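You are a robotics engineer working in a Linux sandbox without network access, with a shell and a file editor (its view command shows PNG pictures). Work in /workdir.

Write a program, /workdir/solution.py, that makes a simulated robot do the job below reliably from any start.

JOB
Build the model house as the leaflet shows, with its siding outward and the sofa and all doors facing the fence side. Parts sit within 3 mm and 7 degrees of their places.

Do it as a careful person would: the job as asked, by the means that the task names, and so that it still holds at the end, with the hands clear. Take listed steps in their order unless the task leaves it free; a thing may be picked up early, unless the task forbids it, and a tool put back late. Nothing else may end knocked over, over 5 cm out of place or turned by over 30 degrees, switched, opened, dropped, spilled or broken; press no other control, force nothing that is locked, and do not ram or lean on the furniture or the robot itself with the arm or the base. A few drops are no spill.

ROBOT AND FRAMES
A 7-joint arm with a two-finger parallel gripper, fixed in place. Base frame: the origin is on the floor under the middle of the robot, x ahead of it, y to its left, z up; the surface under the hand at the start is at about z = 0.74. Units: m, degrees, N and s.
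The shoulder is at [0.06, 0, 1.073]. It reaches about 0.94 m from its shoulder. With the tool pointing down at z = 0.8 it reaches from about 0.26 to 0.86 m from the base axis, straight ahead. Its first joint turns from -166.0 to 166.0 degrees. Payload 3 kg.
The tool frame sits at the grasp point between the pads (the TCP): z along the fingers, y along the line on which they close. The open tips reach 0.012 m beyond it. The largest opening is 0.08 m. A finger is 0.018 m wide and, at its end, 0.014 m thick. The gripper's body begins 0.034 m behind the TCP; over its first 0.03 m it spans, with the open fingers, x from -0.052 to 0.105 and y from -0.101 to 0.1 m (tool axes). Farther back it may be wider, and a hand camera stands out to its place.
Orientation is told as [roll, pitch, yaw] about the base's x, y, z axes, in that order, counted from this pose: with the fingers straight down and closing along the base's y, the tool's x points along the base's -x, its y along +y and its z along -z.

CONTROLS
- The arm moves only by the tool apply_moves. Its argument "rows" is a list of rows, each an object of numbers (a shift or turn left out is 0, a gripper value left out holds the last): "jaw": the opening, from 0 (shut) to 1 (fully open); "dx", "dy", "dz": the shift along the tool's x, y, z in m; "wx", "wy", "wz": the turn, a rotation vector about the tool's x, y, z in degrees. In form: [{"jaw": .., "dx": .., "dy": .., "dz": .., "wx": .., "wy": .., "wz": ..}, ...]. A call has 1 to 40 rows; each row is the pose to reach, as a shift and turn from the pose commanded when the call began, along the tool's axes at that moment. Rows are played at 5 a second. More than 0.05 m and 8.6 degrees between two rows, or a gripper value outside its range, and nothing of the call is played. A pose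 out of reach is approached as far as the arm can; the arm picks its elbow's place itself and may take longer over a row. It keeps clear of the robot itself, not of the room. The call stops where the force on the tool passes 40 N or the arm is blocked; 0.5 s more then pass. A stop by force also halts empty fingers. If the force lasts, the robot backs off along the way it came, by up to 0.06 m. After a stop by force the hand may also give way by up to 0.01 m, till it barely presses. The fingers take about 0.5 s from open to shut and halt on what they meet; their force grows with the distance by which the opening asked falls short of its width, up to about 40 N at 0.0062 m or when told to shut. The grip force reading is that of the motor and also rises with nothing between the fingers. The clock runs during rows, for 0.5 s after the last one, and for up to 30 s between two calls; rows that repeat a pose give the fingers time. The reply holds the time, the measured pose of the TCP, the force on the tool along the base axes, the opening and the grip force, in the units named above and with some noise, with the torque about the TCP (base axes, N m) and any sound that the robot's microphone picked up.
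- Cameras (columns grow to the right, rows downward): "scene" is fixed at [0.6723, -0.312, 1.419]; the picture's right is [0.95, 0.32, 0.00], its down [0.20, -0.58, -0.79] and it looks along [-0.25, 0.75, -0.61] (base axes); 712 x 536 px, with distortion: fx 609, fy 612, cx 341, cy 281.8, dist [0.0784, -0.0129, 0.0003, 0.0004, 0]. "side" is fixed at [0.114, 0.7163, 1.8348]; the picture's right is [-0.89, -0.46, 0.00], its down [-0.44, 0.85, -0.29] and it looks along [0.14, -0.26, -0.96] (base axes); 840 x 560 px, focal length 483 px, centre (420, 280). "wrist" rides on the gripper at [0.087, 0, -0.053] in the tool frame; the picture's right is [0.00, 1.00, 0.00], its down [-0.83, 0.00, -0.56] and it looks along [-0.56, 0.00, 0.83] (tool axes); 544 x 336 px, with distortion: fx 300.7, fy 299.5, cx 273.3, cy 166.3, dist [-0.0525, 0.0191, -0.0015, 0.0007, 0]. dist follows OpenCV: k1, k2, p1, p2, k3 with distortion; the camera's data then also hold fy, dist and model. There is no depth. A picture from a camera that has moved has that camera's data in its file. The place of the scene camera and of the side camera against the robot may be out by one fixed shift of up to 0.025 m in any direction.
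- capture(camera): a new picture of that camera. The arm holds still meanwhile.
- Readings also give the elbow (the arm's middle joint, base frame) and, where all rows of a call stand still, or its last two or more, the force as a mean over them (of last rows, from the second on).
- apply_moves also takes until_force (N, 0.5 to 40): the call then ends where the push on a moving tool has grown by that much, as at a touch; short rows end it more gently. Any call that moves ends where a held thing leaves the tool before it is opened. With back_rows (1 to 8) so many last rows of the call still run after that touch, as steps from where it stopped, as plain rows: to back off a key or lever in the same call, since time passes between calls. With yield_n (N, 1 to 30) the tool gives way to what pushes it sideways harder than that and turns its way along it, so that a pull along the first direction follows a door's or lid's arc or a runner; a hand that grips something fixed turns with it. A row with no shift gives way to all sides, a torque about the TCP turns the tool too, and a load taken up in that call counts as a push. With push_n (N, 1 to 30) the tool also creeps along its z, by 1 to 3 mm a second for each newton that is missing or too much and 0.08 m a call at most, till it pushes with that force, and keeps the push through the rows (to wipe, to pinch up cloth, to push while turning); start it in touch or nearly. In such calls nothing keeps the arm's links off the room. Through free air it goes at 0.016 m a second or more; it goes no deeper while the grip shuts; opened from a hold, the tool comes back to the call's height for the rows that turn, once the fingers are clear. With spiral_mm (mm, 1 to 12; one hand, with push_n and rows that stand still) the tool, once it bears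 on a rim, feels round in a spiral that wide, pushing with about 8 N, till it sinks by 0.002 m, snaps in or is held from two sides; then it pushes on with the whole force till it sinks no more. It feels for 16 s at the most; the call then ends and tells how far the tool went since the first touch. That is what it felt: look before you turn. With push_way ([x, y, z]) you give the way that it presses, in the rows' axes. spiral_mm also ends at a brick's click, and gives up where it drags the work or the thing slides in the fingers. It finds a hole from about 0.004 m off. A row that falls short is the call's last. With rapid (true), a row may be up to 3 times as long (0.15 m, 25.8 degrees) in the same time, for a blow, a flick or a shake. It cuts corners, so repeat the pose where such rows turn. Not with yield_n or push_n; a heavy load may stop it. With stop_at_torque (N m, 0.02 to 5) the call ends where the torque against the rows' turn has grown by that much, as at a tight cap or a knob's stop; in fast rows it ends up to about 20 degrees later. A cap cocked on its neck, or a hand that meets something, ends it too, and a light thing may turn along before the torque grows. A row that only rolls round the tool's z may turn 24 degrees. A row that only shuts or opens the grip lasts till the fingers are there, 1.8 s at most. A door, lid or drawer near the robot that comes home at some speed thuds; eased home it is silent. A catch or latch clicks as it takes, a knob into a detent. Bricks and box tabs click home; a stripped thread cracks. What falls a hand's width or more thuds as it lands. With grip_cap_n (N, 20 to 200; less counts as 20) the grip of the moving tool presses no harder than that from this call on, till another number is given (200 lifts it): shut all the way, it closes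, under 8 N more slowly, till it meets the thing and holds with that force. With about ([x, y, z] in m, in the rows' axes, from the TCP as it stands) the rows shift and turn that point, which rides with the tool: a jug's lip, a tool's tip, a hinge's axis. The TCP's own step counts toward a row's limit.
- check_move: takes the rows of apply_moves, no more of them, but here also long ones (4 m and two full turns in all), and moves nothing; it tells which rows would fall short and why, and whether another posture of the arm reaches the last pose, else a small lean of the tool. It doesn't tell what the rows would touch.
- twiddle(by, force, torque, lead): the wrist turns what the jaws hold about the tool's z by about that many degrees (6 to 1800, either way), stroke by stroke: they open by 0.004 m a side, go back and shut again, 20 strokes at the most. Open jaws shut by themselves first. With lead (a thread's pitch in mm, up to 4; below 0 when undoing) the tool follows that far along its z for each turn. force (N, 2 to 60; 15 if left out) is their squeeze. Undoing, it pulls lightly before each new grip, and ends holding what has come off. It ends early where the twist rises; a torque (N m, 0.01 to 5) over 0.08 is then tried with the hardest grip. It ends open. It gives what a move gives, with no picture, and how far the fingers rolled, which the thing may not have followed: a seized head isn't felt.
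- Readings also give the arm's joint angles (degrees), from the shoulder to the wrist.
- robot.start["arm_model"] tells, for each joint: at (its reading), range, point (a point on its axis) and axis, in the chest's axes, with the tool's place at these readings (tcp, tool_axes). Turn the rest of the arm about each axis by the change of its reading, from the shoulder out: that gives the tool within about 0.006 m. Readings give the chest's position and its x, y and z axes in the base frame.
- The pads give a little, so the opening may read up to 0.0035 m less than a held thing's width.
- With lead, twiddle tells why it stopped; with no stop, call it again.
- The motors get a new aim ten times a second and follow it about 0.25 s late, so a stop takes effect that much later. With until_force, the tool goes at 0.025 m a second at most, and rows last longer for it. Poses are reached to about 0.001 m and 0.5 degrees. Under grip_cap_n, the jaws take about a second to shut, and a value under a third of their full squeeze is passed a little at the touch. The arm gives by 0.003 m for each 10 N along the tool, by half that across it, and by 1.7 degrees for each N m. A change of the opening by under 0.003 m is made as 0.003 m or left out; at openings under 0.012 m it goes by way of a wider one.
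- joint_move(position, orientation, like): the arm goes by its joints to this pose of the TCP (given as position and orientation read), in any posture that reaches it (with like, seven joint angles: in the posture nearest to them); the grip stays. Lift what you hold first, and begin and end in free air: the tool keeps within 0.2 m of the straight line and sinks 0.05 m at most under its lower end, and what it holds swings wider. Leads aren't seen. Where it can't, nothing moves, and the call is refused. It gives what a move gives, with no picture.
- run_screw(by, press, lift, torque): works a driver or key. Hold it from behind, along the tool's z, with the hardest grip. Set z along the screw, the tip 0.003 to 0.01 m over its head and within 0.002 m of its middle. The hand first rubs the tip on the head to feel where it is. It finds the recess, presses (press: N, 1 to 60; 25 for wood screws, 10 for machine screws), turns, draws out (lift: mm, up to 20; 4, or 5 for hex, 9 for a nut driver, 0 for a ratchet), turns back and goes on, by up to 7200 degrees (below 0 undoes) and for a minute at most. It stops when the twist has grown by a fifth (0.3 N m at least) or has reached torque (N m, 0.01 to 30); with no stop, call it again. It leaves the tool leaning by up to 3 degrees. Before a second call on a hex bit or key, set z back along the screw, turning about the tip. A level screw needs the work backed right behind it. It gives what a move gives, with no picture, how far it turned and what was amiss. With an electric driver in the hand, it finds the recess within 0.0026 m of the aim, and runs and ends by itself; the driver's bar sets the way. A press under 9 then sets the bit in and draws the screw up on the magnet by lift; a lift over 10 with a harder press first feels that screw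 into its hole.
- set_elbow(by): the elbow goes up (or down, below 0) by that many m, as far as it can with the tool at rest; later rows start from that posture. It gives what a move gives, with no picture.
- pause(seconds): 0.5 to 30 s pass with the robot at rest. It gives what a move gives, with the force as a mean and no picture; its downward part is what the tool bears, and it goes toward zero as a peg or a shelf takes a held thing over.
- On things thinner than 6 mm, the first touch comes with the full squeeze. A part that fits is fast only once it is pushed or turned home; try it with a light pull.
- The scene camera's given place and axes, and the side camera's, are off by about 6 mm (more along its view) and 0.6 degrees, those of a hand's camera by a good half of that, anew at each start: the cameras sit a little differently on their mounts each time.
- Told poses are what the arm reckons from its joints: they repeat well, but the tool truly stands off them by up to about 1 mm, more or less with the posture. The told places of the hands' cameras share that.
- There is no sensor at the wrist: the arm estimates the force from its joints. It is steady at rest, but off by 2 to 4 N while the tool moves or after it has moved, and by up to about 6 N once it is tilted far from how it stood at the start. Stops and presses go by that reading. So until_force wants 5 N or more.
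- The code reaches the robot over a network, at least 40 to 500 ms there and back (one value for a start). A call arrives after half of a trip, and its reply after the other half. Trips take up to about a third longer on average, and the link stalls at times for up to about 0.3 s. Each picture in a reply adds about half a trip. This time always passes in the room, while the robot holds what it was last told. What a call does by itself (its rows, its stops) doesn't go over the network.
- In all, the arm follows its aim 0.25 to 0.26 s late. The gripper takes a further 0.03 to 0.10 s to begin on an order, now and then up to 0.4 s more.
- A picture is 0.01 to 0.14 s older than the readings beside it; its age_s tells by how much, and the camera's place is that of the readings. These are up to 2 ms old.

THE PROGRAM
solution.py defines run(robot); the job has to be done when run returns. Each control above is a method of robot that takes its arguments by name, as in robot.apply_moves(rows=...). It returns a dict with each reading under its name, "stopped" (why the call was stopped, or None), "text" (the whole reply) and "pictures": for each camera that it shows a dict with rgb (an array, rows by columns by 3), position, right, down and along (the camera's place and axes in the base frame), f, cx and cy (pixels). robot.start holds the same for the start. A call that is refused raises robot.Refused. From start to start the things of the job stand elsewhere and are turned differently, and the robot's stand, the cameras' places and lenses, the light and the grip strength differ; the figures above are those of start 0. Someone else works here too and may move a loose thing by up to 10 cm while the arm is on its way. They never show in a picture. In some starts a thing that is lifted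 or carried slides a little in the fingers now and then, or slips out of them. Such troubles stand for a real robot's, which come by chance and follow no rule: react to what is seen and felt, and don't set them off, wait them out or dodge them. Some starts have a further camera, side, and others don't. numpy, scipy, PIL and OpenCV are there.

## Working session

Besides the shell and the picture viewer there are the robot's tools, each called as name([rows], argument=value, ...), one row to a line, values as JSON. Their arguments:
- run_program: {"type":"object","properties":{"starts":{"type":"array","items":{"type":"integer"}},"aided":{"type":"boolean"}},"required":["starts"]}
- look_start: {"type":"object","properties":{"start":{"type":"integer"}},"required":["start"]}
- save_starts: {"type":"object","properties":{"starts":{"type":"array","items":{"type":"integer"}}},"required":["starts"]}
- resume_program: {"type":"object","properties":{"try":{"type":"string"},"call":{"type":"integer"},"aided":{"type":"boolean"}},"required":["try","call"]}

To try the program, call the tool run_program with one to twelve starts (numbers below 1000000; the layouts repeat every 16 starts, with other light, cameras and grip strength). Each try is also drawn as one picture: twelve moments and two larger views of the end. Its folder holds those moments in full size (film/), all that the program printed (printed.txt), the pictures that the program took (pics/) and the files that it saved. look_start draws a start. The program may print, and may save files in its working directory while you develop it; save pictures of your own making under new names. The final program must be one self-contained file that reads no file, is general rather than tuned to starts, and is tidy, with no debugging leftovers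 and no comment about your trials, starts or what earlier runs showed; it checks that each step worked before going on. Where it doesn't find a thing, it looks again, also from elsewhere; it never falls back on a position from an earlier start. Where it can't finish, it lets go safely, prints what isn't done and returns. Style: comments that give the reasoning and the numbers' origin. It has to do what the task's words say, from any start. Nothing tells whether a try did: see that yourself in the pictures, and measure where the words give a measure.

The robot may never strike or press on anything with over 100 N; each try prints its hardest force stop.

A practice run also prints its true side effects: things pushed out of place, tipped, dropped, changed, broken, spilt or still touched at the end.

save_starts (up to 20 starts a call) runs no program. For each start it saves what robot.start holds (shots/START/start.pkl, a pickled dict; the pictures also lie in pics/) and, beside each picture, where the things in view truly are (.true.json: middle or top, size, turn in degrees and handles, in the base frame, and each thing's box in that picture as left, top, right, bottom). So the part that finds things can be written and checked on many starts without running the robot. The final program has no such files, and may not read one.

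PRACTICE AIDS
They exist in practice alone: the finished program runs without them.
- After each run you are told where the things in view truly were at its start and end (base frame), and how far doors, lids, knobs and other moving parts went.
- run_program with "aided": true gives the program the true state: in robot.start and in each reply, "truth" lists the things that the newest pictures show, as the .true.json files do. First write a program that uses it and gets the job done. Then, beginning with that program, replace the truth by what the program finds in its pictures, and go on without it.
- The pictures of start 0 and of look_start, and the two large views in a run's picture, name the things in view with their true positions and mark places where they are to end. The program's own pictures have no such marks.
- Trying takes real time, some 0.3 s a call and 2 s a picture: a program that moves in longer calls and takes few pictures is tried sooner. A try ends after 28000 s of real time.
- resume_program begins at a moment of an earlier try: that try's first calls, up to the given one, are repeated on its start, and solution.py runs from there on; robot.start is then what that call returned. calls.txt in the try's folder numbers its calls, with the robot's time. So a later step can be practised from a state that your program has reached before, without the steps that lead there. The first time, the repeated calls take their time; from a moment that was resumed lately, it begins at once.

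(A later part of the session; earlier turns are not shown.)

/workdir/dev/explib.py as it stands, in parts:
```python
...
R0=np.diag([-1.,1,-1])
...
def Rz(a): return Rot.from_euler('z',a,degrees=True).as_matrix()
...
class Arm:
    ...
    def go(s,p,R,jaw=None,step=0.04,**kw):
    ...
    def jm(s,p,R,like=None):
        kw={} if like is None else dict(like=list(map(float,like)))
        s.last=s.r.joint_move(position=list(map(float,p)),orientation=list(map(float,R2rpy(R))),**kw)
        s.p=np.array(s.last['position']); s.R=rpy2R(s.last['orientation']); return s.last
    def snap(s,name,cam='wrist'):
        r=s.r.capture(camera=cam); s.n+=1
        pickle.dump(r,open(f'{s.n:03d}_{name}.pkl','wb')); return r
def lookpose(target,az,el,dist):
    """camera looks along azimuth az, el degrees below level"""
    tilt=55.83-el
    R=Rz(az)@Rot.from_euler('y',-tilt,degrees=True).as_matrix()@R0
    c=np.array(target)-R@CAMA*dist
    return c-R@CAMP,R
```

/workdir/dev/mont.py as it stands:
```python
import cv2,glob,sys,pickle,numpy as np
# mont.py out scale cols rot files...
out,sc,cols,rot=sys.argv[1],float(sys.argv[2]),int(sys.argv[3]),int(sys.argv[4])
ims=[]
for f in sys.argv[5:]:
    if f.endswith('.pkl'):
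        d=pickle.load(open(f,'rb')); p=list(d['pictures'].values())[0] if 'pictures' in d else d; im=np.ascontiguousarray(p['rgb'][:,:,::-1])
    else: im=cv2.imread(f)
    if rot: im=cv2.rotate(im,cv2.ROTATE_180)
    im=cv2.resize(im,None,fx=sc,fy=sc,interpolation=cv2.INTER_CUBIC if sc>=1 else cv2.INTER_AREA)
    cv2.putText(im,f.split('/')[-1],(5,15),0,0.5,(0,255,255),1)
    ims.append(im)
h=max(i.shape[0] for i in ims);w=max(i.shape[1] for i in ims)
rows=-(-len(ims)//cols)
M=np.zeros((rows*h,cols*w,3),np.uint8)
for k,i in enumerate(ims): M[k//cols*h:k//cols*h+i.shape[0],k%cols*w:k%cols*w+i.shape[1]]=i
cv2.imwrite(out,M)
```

View /tmp/a.png

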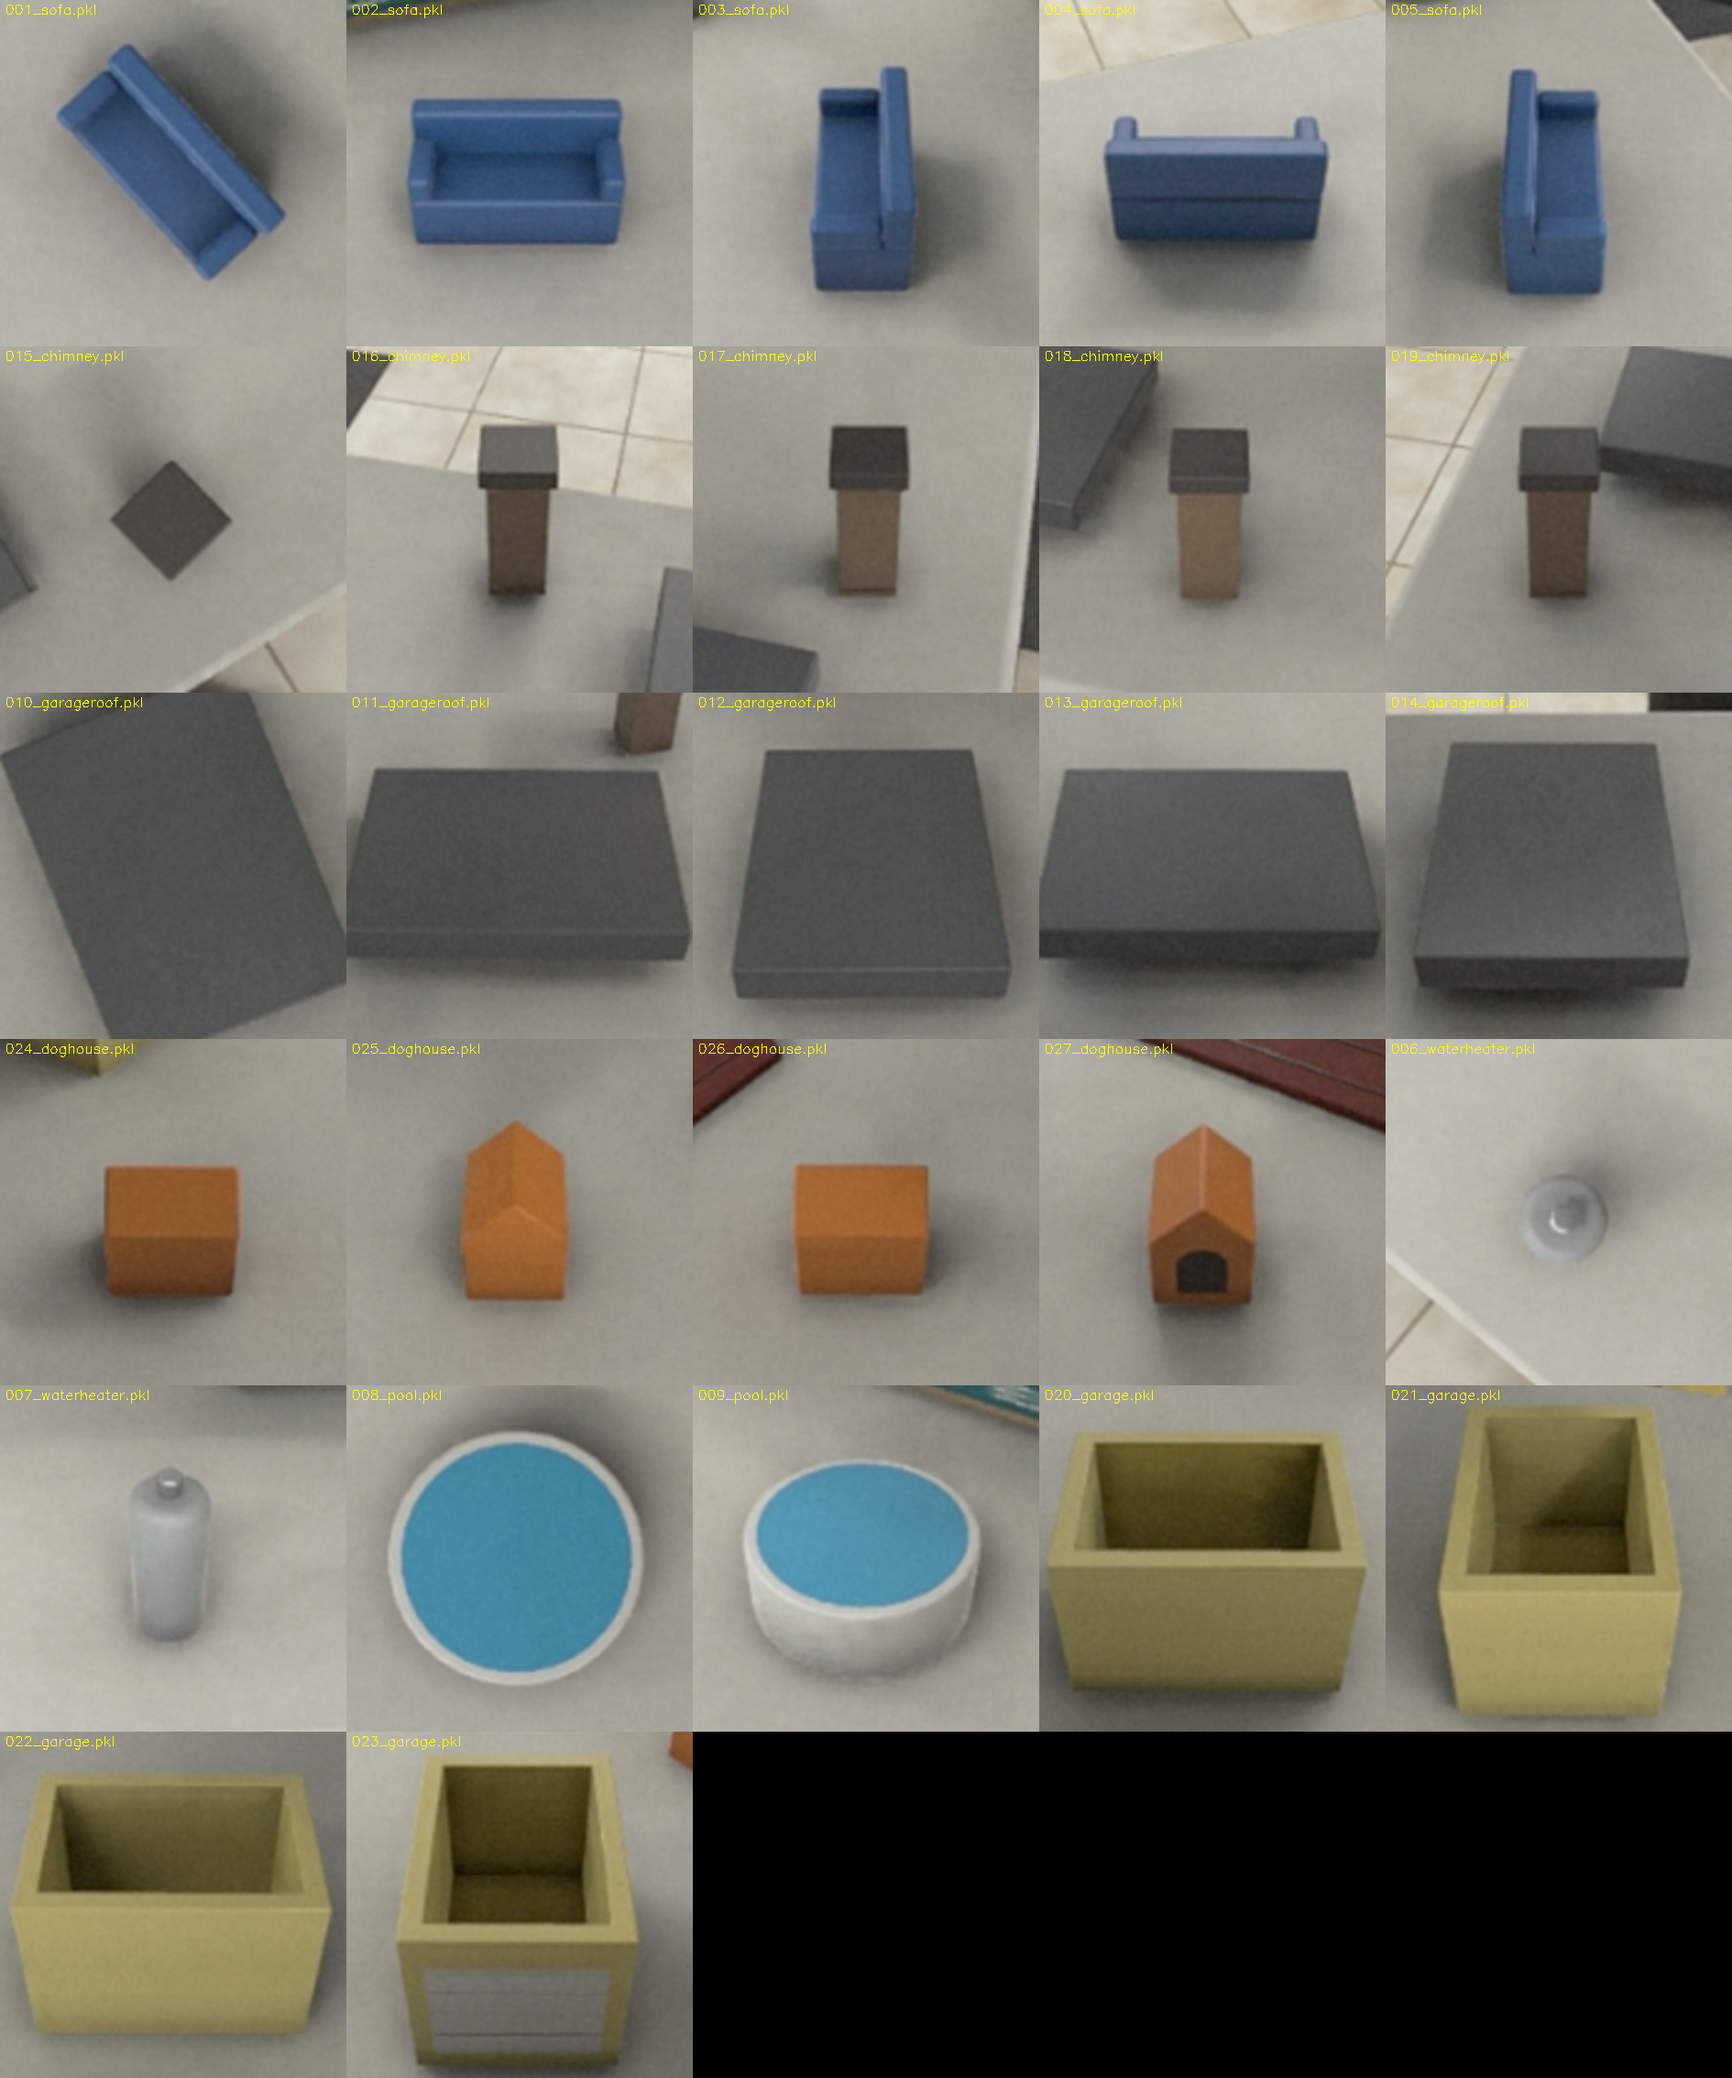

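View /tmp/b.png

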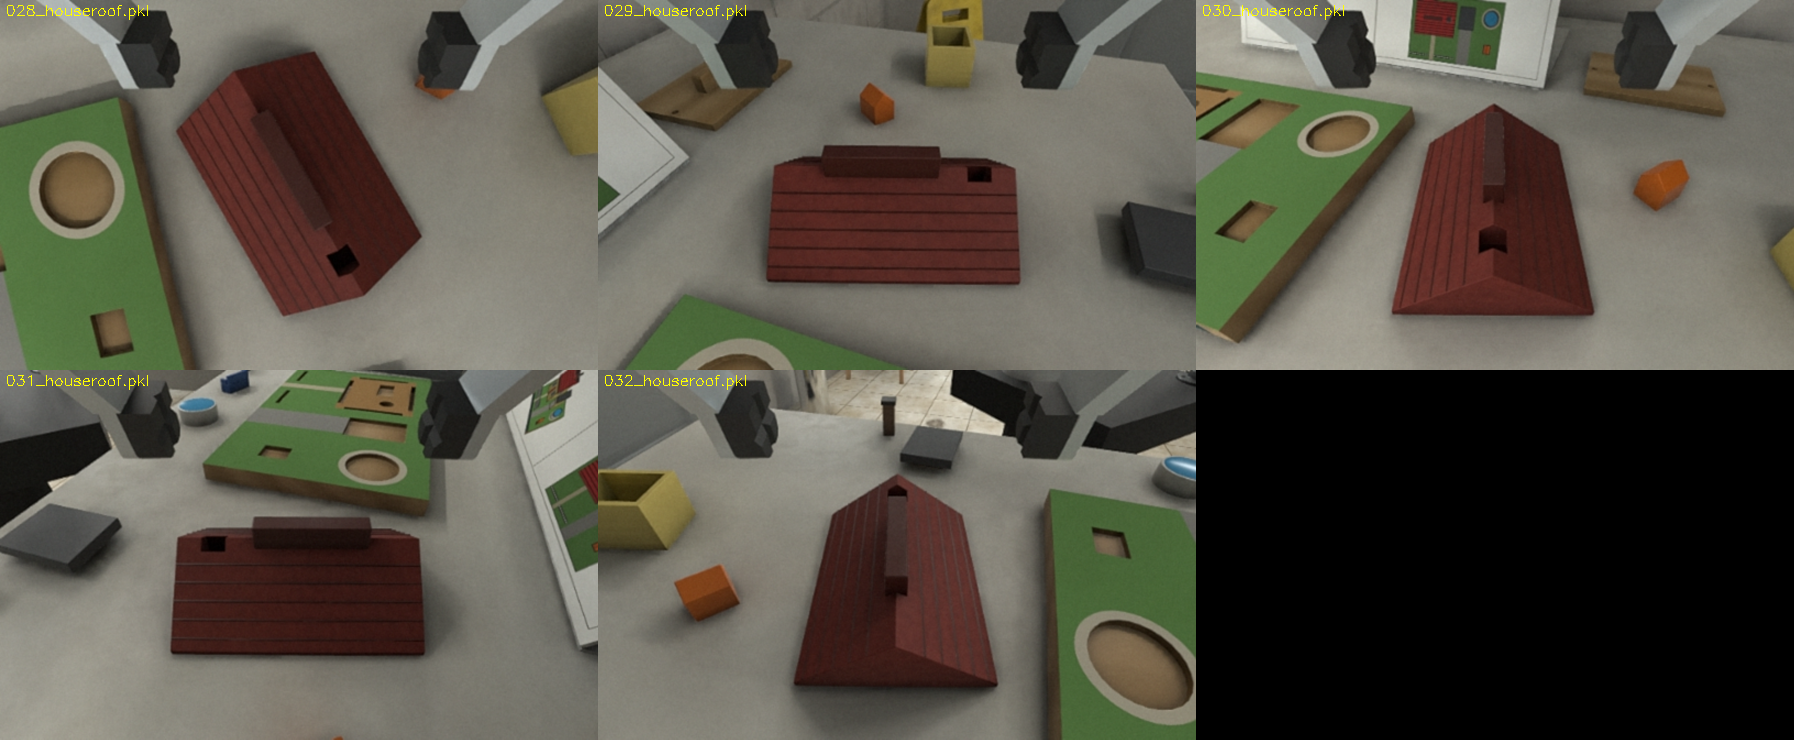

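```bash
cd /workdir; cat dev/explib.py > solution.py; cat >> solution.py <<'E'
def run(robot):
    a=Arm(robot)
    T={t['name']:t for t in robot.start['truth']}
    b=T['garden base']; c=np.array(b['centre']); yaw=b['yaw']
    B=lambda x,y,z: c+Rz(yaw)@[x,y,0]+[0,0,z-0.01]
    r=a.go(a.p+[0,0,0.05],a.R)
    def view(name,tg,az,el,d):
        p,R=lookpose(tg,az,el,d)
        try:
            a.go(np.r_[a.p[:2],max(a.p[2],0.97)],a.R)
            a.jm(np.r_[p[:2],max(p[2],0.97)],R)
            a.go(p,R)
        except robot.Refused as e:
            print(name,'refused',str(e)[:80]); return
        a.snap(name)
    dw=T['door wall']; ry=dw['yaw']
    if (Rz(ry)@[0,1,0])@(np.array(T['window wall']['centre'])-dw['centre'])<0: ry+=180
    K=lambda x,y,z: np.r_[dw['centre'][:2],0.74]+Rz(ry)@[x,y,z]
    view('rack',K(0,0.09,0.04),ry+90,75,0.27)
    view('rack',K(0,0.0,0.05),ry+90,30,0.2)
    view('rack',K(0,0.05,0.07),ry+90,45,0.17)
    view('rack',K(0,0.09,0.05),ry+180,55,0.22)
    view('rack',K(0,0.09,0.05),ry+0,55,0.22)
    view('rack',K(0,0.18,0.04),ry+90,70,0.19)
    view('rack',K(0,0.16,0.04),ry+200,40,0.19)
    view('rack',K(0,0.16,0.04),ry+270,45,0.2)
    t=T['attic floor']; tg=np.array(t['centre']); az0=np.degrees(np.arctan2(tg[1],tg[0])); k=round((az0-t['yaw'])/90)
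    view('attic',tg,az0,85,0.18)
    for j in (-1,0,1): view('attic',tg,t['yaw']+90*(k+j),40,0.17)
    for x,y in ((-0.08,0.04),(0.09,0.04),(0.09,-0.04),(-0.08,-0.04)):
        view('base',B(x,y,0.02),yaw+90,85,0.16)
    view('base',B(-0.08,0.04,0.02),yaw+90,45,0.16)
    view('base',B(-0.08,0.04,0.02),yaw+180,55,0.16)
    view('base',B(0.09,0.04,0.02),yaw+90,45,0.16)
    view('base',B(0.0,-0.04,0.02),yaw+90,45,0.25)
    # undersides
    sc=robot.start['pictures']['scene']
    for n,off,zt,rot in (('garage roof',0,0.757,0),('house roof',90,0.792,0),('attic floor',90,0.762,0)):
        t=T[n]; tg=np.array(t['centre']); az0=np.degrees(np.arctan2(tg[1],tg[0]))
        y=t['yaw']+90+off; y=y+180*round((az0+30-y)/180)
        R=Rz(y)@R0
        a.go(np.r_[a.p[:2],1.0],a.R); a.jm(np.r_[tg[:2],0.95],R)
        a.go(np.r_[tg[:2],zt],R,jaw=1 if off==0 else 0.4); r=a.go(a.p,R,jaw=0); print(n,r['grip_width'],r['gripper_force']); a.snap('held')
        a.go(np.r_[tg[:2],1.0],R); home=a.last['joint angles']
        for dist,tl in ((0.33,0),(0.33,50)):
            p=sc['position']+sc['along']*dist
            z=-sc['along']; x=np.cross([0,0,1],z); x/=np.linalg.norm(x); 
            z=Rot.from_rotvec(np.array([0,0,1])*tl,degrees=True).apply(z); x=np.cross([0,0,1],z); x/=np.linalg.norm(x)
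            for sg in (1,-1):
                try:
                    a.jm(p,np.c_[sg*x,np.cross(z,sg*x),z]); a.snap('under','scene'); break
                except robot.Refused as e: print('refused')
        a.jm(np.r_[tg[:2],1.0],R,like=home); a.go(np.r_[tg[:2],zt+0.001],R); a.go(a.p,R,jaw=1); a.go(np.r_[tg[:2],0.95],R)
E
```

```text
(no output)
```

run_program(starts=[10], aided=true)

```text
start 10: the program ran to its end; ended at 208 s after 123 calls; force stops 0; side effects: none; picture: runs/005_start10/film.png
truly, at the start (base frame, m): garden base middle [0.487, 0.083, 0.75], turned -77.0 degrees; end wall middle [0.422, 0.399, 0.789], turned -76.0 degrees; end wall middle [0.466, 0.41, 0.789], turned -76.0 degrees; window wall middle [0.51, 0.422, 0.785], turned -76.0 degrees; door wall middle [0.379, 0.388, 0.785], turned -76.0 degrees; fence panel middle [0.564, 0.482, 0.768], turned -76.0 degrees; fence panel middle [0.587, 0.395, 0.768], turned -76.0 degrees; model sofa middle [0.269, 0.438, 0.753], turned 121.0 degrees; model water heater middle [0.28, 0.045, 0.763], turned 54.0 degrees; attic floor middle [0.597, -0.217, 0.753], turned -71.0 degrees; house roof middle [0.405, -0.204, 0.768], turned -94.0 degrees; chimney middle [0.499, -0.209, 0.761], turned -120.0 degrees; model garage middle [0.631, -0.353, 0.762], turned 102.0 degrees; garage roof middle [0.296, -0.351, 0.748], turned 163.0 degrees; model pool middle [0.295, -0.221, 0.75], turned 105.0 degrees; model doghouse middle [0.465, -0.335, 0.755], turned 141.0 degrees
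truly, at the end (base frame, m): garden base middle [0.487, 0.083, 0.75], turned -77.0 degrees; end wall middle [0.422, 0.399, 0.789], turned -76.0 degrees; end wall middle [0.466, 0.41, 0.789], turned -76.0 degrees; window wall middle [0.51, 0.422, 0.785], turned -76.0 degrees; door wall middle [0.379, 0.388, 0.785], turned -76.0 degrees; fence panel middle [0.564, 0.482, 0.768], turned -76.0 degrees; fence panel middle [0.587, 0.395, 0.768], turned -76.0 degrees; model sofa middle [0.269, 0.438, 0.753], turned 121.0 degrees; model water heater middle [0.28, 0.045, 0.763], turned 54.0 degrees; attic floor middle [0.595, -0.216, 0.753], turned -71.0 degrees; house roof middle [0.405, -0.205, 0.768], turned -94.0 degrees; chimney middle [0.499, -0.209, 0.761], turned -120.0 degrees; model garage middle [0.631, -0.353, 0.762], turned 102.0 degrees; garage roof middle [0.294, -0.352, 0.748], turned 163.0 degrees; model pool middle [0.295, -0.221, 0.75], turned 105.0 degrees; model doghouse middle [0.465, -0.335, 0.755], turned 141.0 degrees
garage roof 0.0536 22.8
house roof 0.0118 23.5
attic floor 0.0117 23.3
```

```bash
cd /workdir; R=runs/005_start10; python3 dev/mont.py /tmp/a.png 1.6 2 1 $R/*rack*;  python3 dev/mont.py /tmp/b.png 0.85 3 0 $R/*under*; python3 dev/mont.py /tmp/c.png 1.1 3 1 $R/*attic* $R/*base* $R/*held*
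```

```text
(no output)
```

View /tmp/a.png

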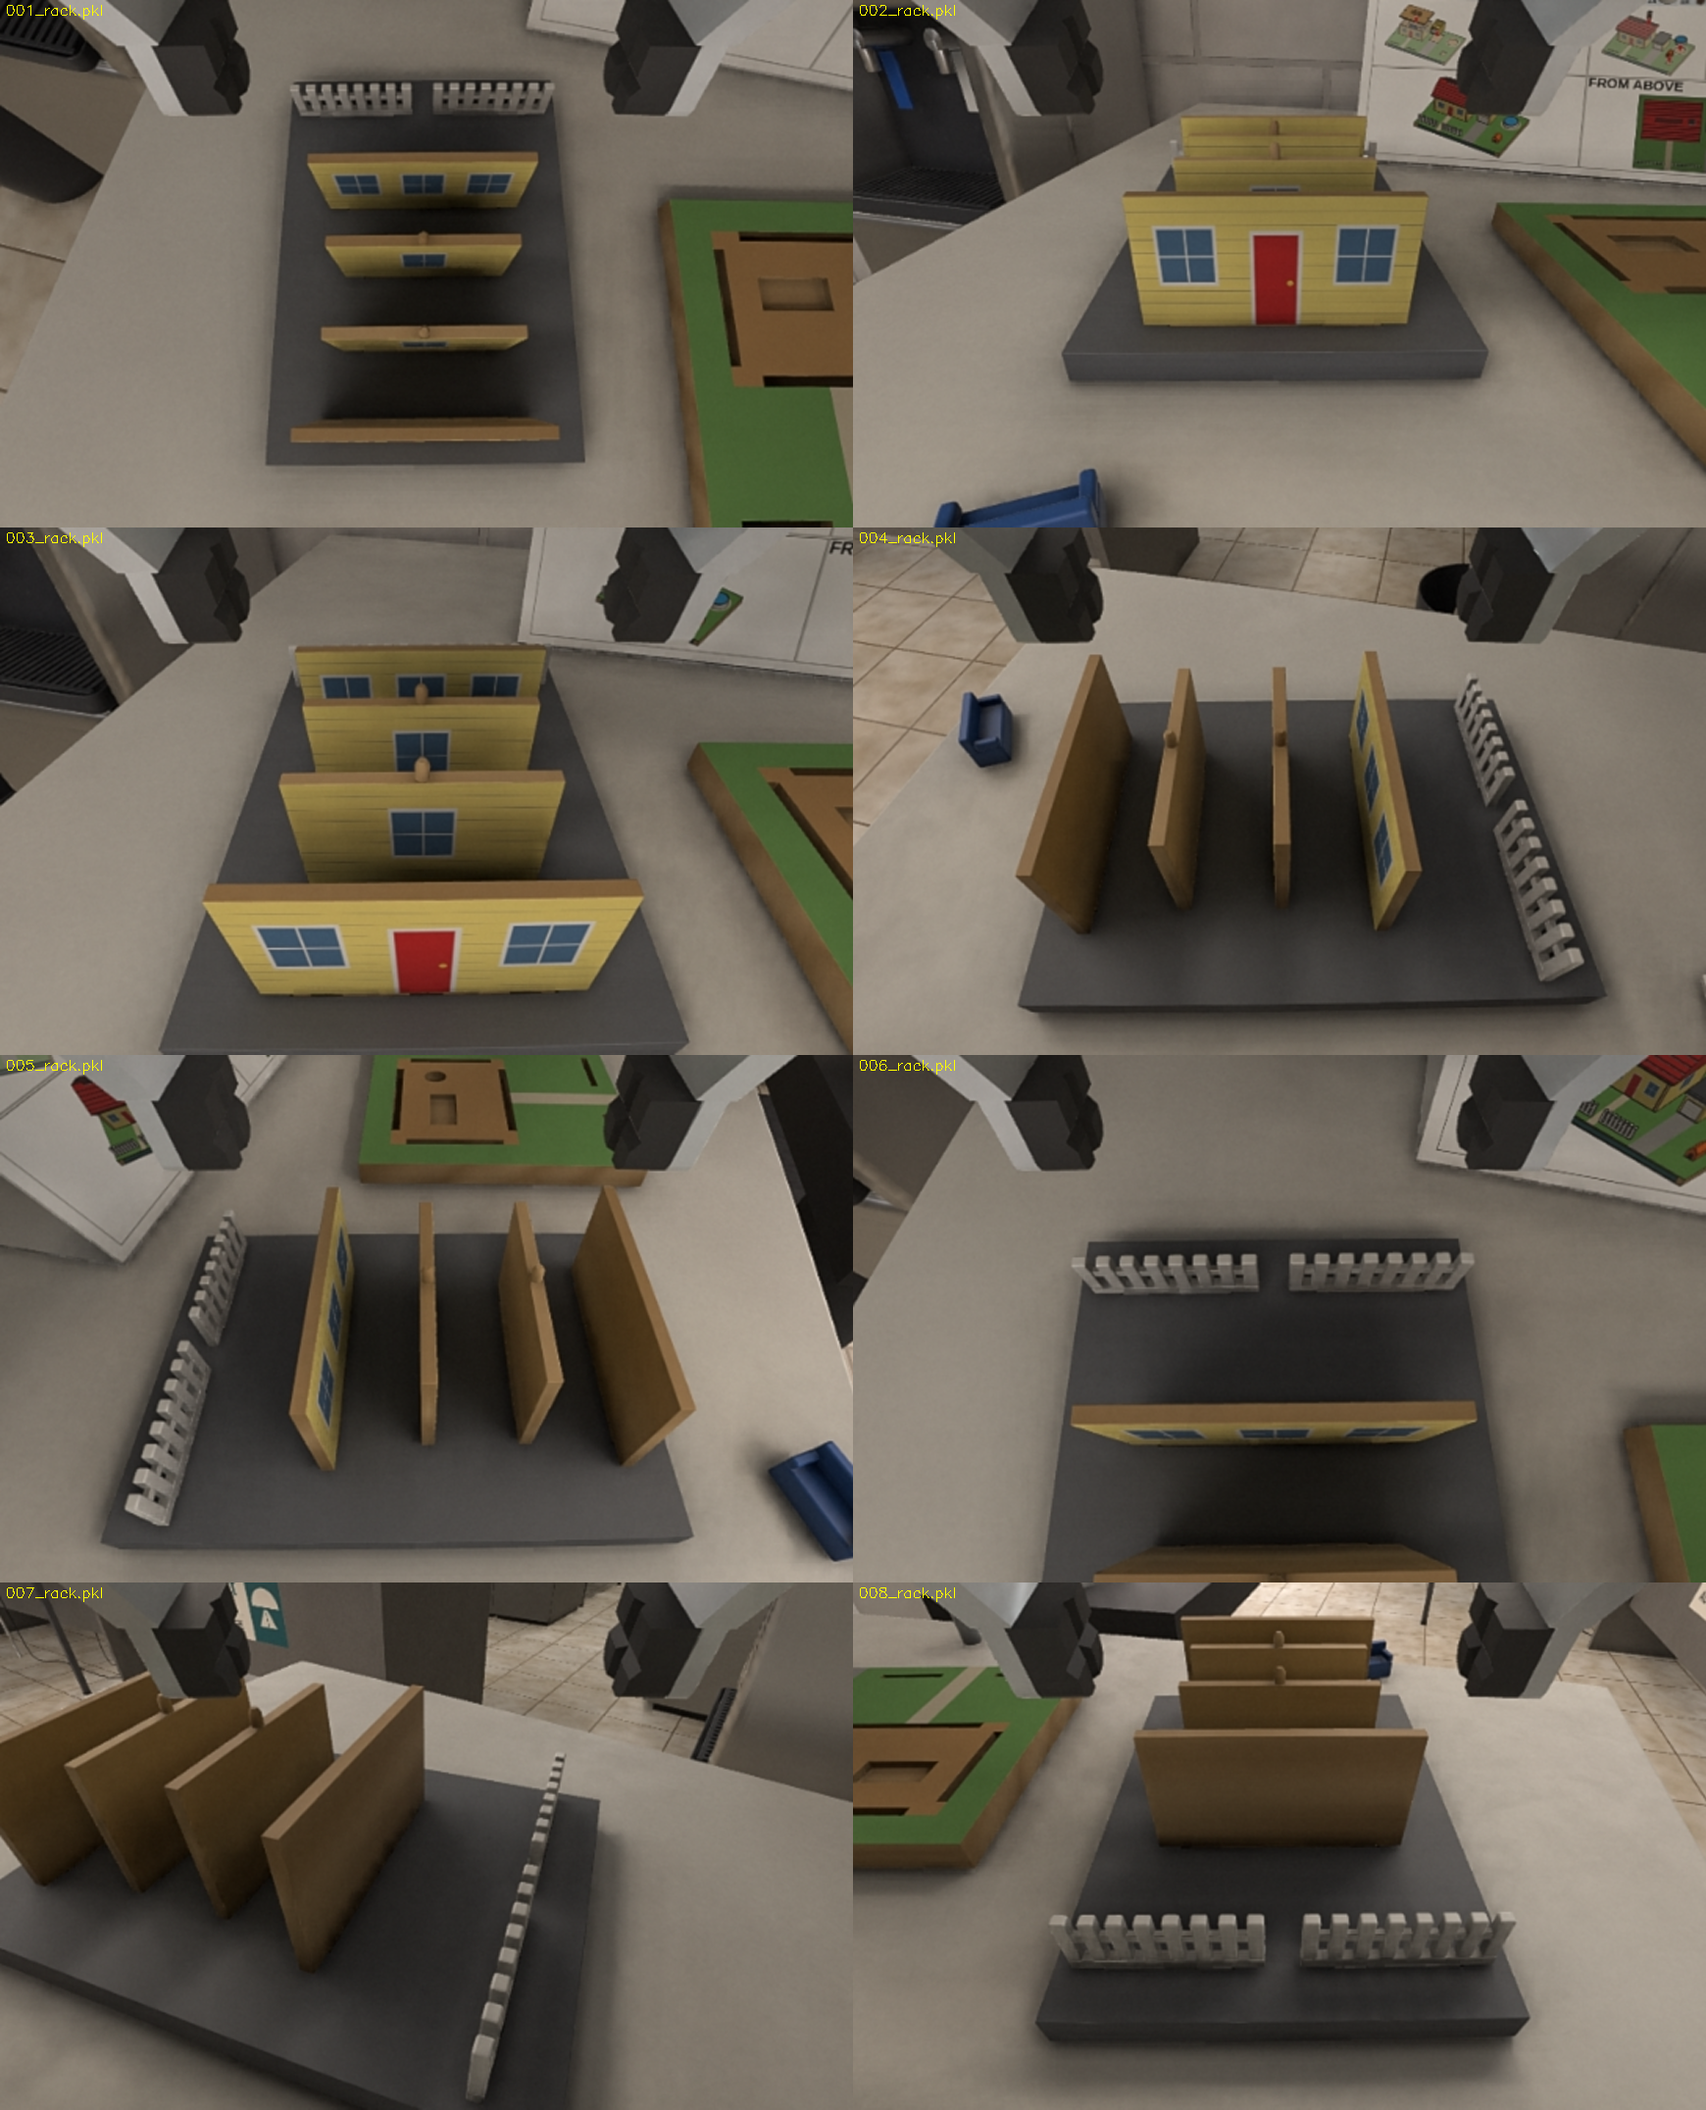

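View /tmp/b.png

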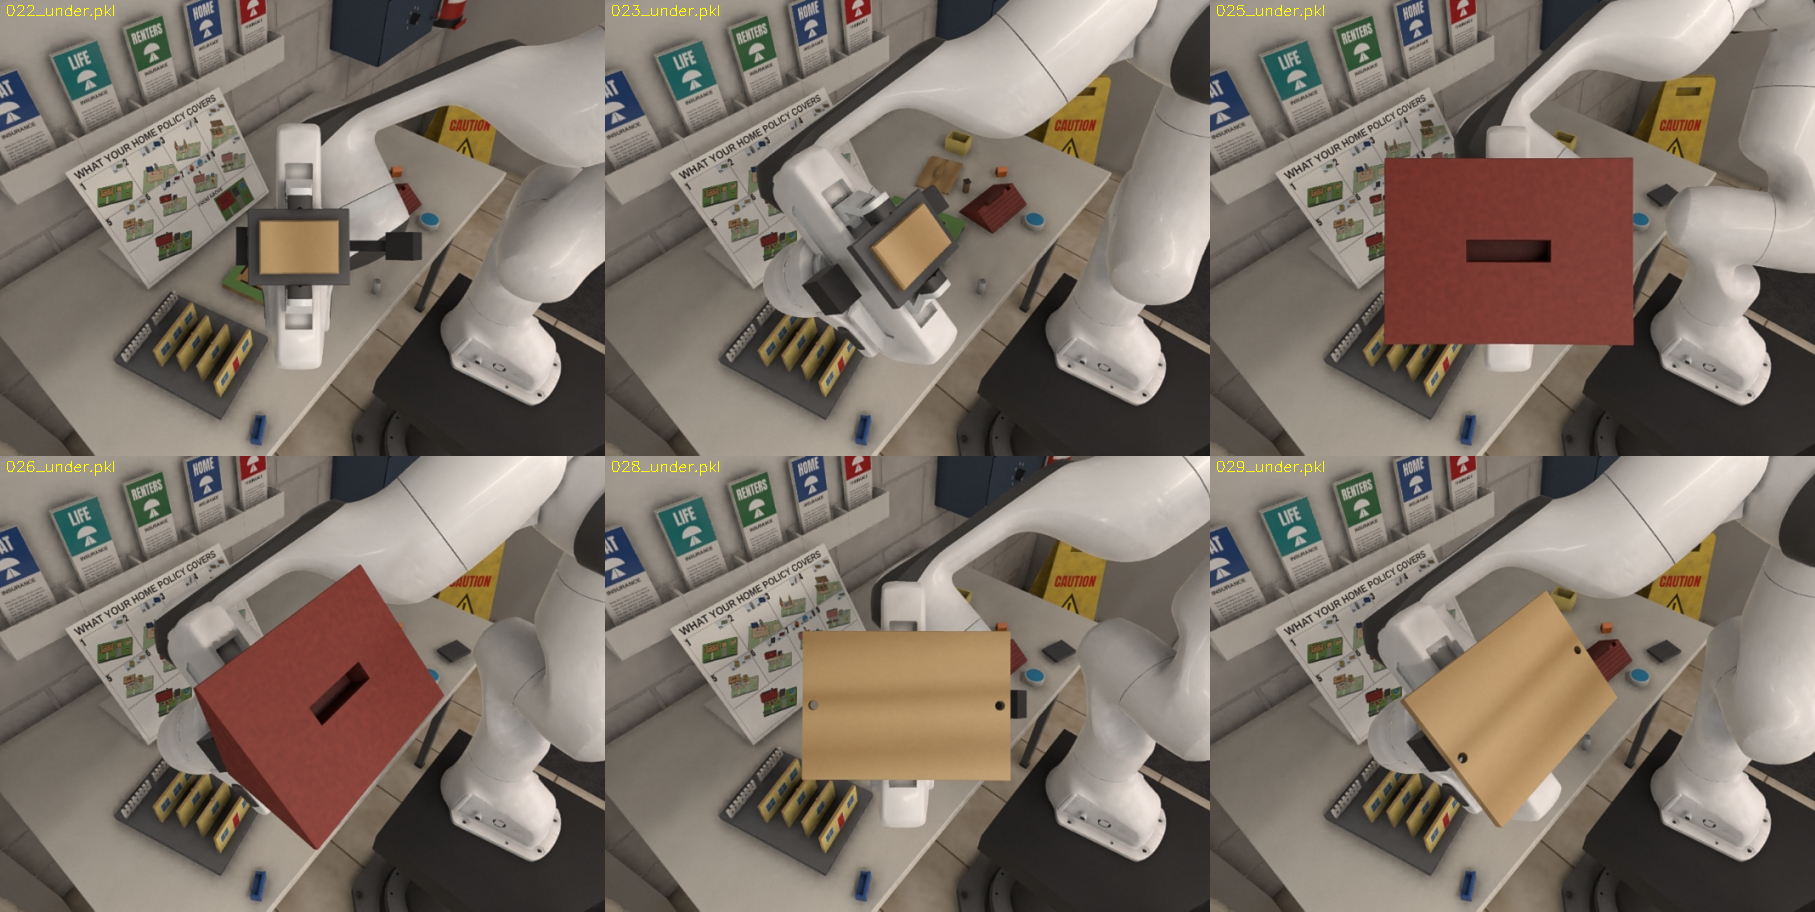

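View /tmp/c.png

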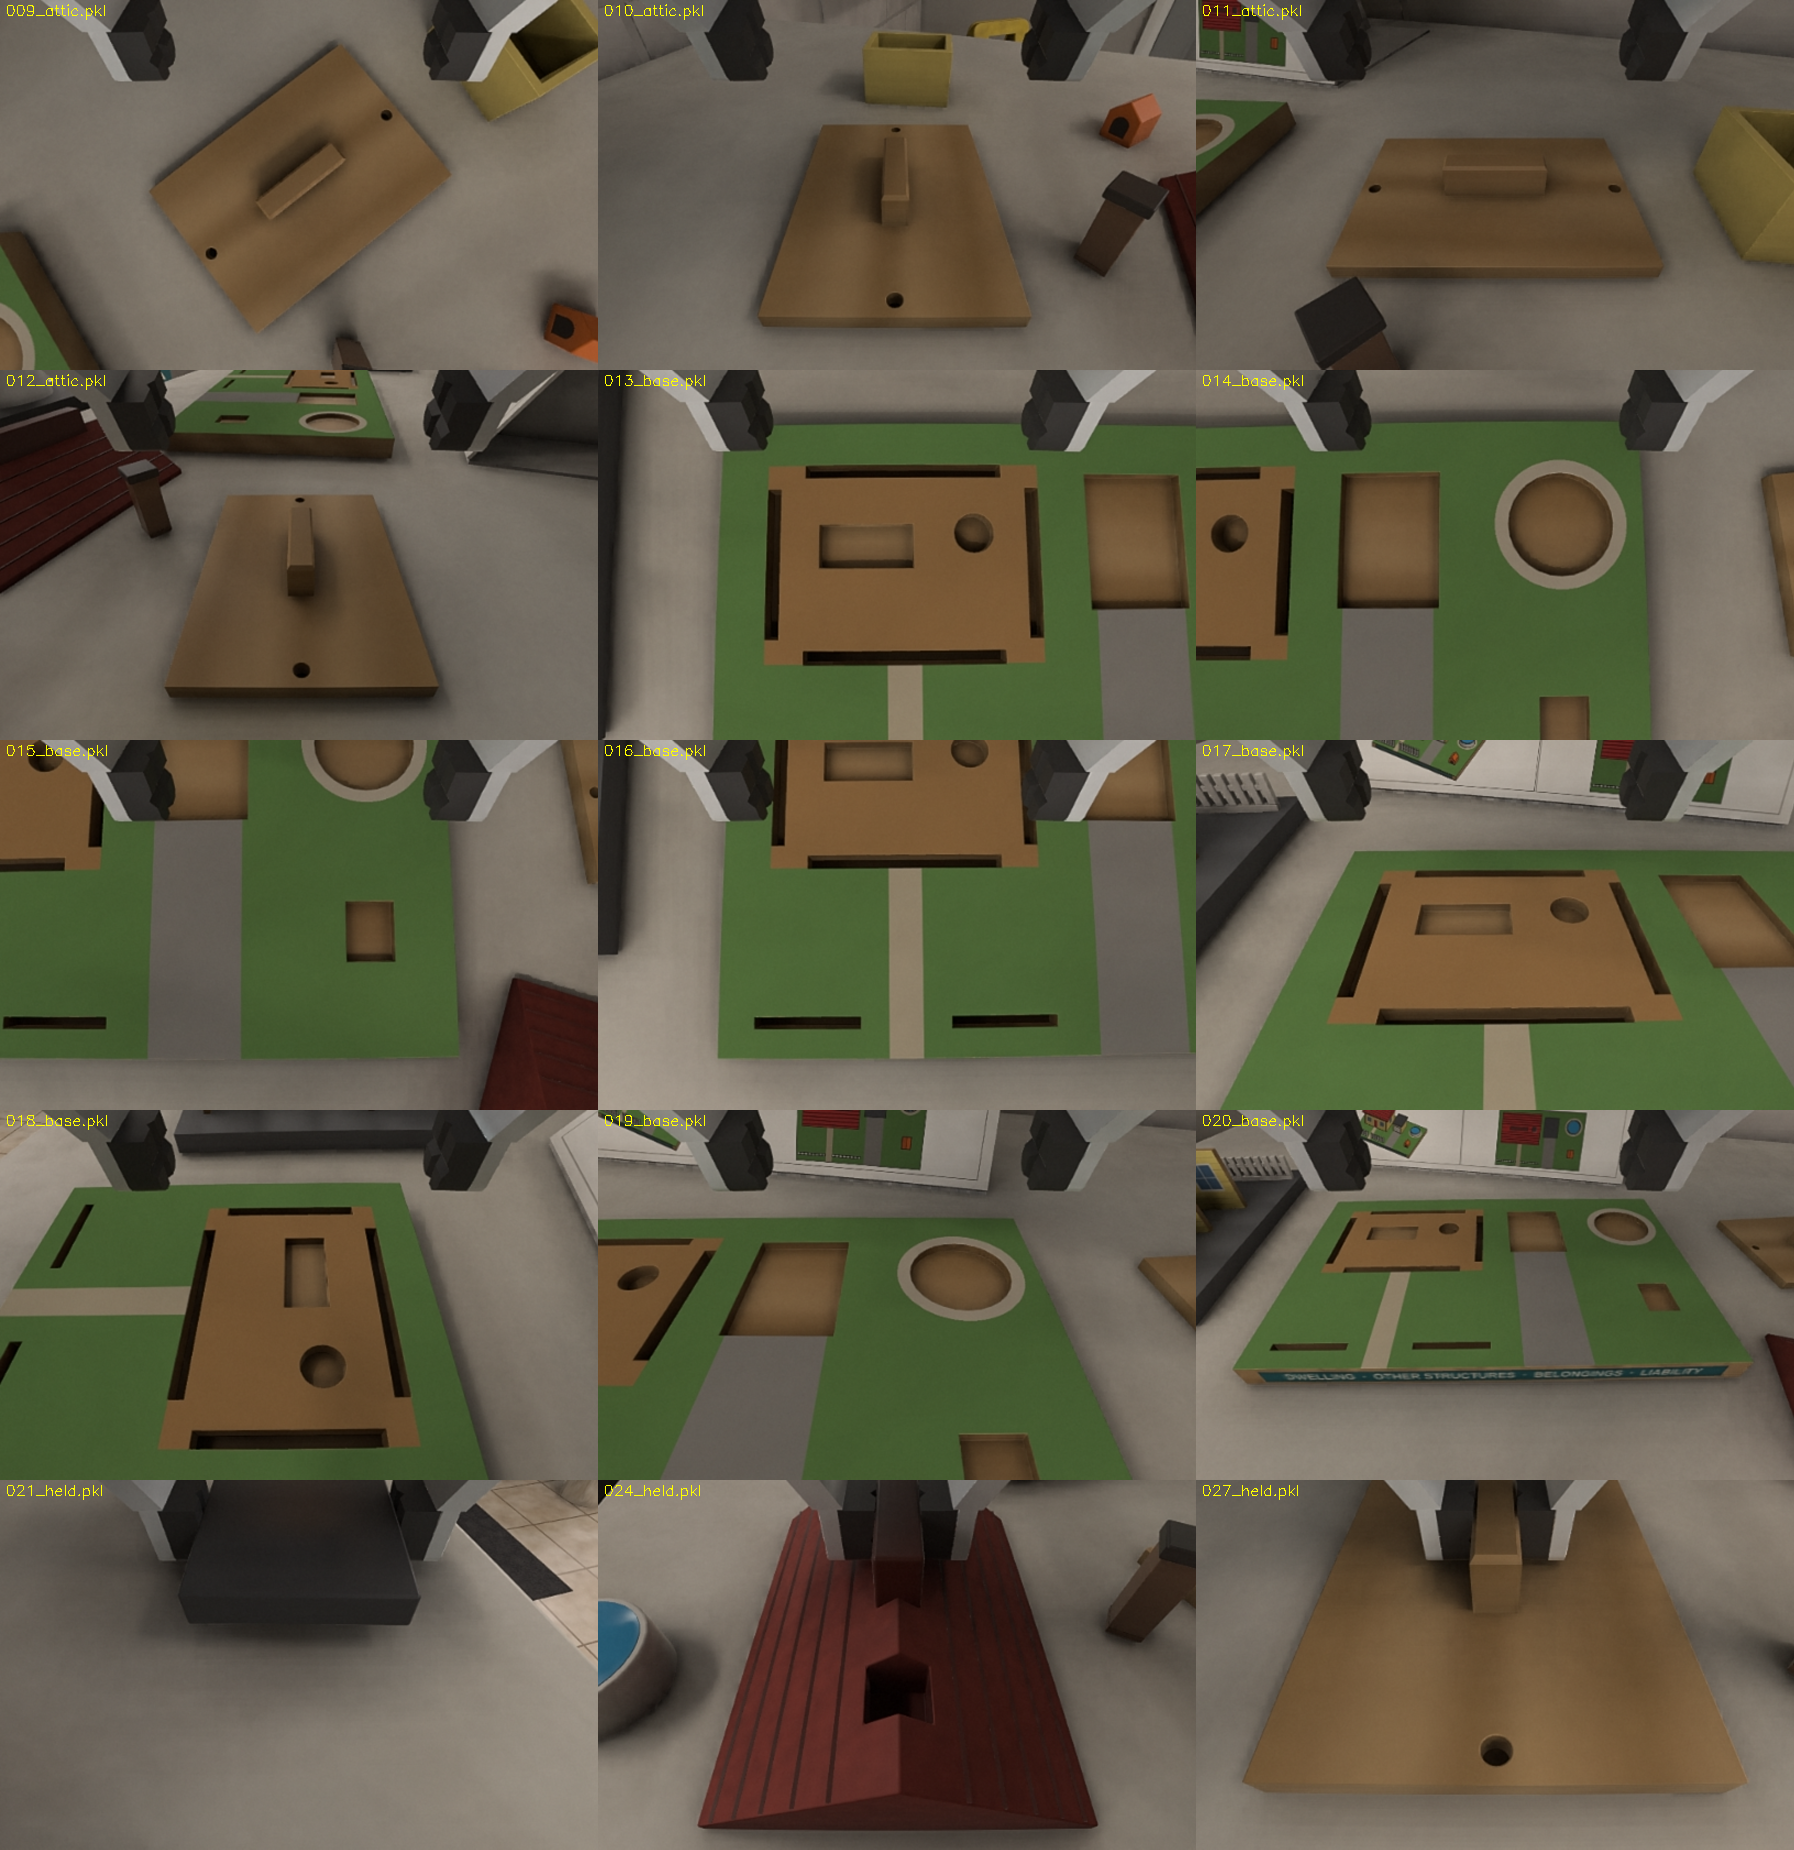

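```bash
cd /workdir; cat dev/explib.py > solution.py; cat >> solution.py <<'E'
def run(robot):
    a=Arm(robot)
    T={t['name']:t for t in robot.start['truth']}
    allT=robot.start['truth']
    r=a.go(a.p+[0,0,0.05],a.R)
    sc=robot.start['pictures']['scene']
    al,ri,dn=sc['along'],sc['right'],sc['down']
    def show(name,dist,z,xs,off=0.03):
        for x in xs:
            try:
                a.jm(sc['position']+al*dist+z*off,np.c_[x,np.cross(z,x),z]); robot.pause(seconds=0.6); a.snap(name,'scene'); print(name,'ok'); return True
            except robot.Refused as e: print(name,'refused')
    for z in (-ri,dn):
        u=np.cross(al,z)
        if show('gx',0.3,z,[u,-u],0.07):
            a.go(a.p,a.R,jaw=0.1); a.snap('gx','scene'); a.snap('wj'); a.go(a.p,a.R,jaw=1)
        if show('gy',0.3,z,[al,-al],0.07):
            a.go(a.p,a.R,jaw=0.1); a.snap('gy','scene'); a.go(a.p,a.R,jaw=1)
    show('gz',0.25,-al,[ri,-ri,dn],0)
    home=robot.start['joint angles']
    ends=[t for t in allT if t['name']=='end wall']; fs=[t for t in allT if t['name']=='fence panel']
    for t,zt in ((T['door wall'],0.818),(ends[0],0.818),(fs[1],0.786)):
        n=t['name']; tg=np.array(t['centre']); az0=np.degrees(np.arctan2(tg[1],tg[0]))
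        y=t['yaw']; y=y+180*round((az0+30-y)/180)
        R=Rz(y)@R0
        a.jm(np.r_[tg[:2],0.98],R,like=home)
        if n=='fence panel':
            # the window wall is in the way of the hand's body: take it only as far as a look
            zt=0.794
        a.go(np.r_[tg[:2],0.86],R,jaw=0.25); a.snap('pre')
        a.go(np.r_[tg[:2],zt],R,step=0.01); r=a.go(a.p,R,jaw=0); print(n,r['text']); a.snap('held')
        r=a.go(np.r_[tg[:2],zt+0.02],R,step=0.005); print(r['ft_force']); r=a.go(np.r_[tg[:2],0.98],R); hm=a.last['joint angles']; a.snap('held')
        for z in (-ri,dn):
            u=np.cross(al,z)
            if show('part',0.22,z,[u,-u],-0.02): break
        show('part',0.25,-al,[ri,-ri,dn],0)
        a.jm(np.r_[tg[:2],0.98],R,like=hm); a.go(np.r_[tg[:2],zt+0.02],R); r=a.go(np.r_[tg[:2],zt+0.0005],R,step=0.003); print(r['text']); a.go(a.p,R,jaw=0.25); a.go(np.r_[tg[:2],0.95],R)
E
```

```text
(no output)
```

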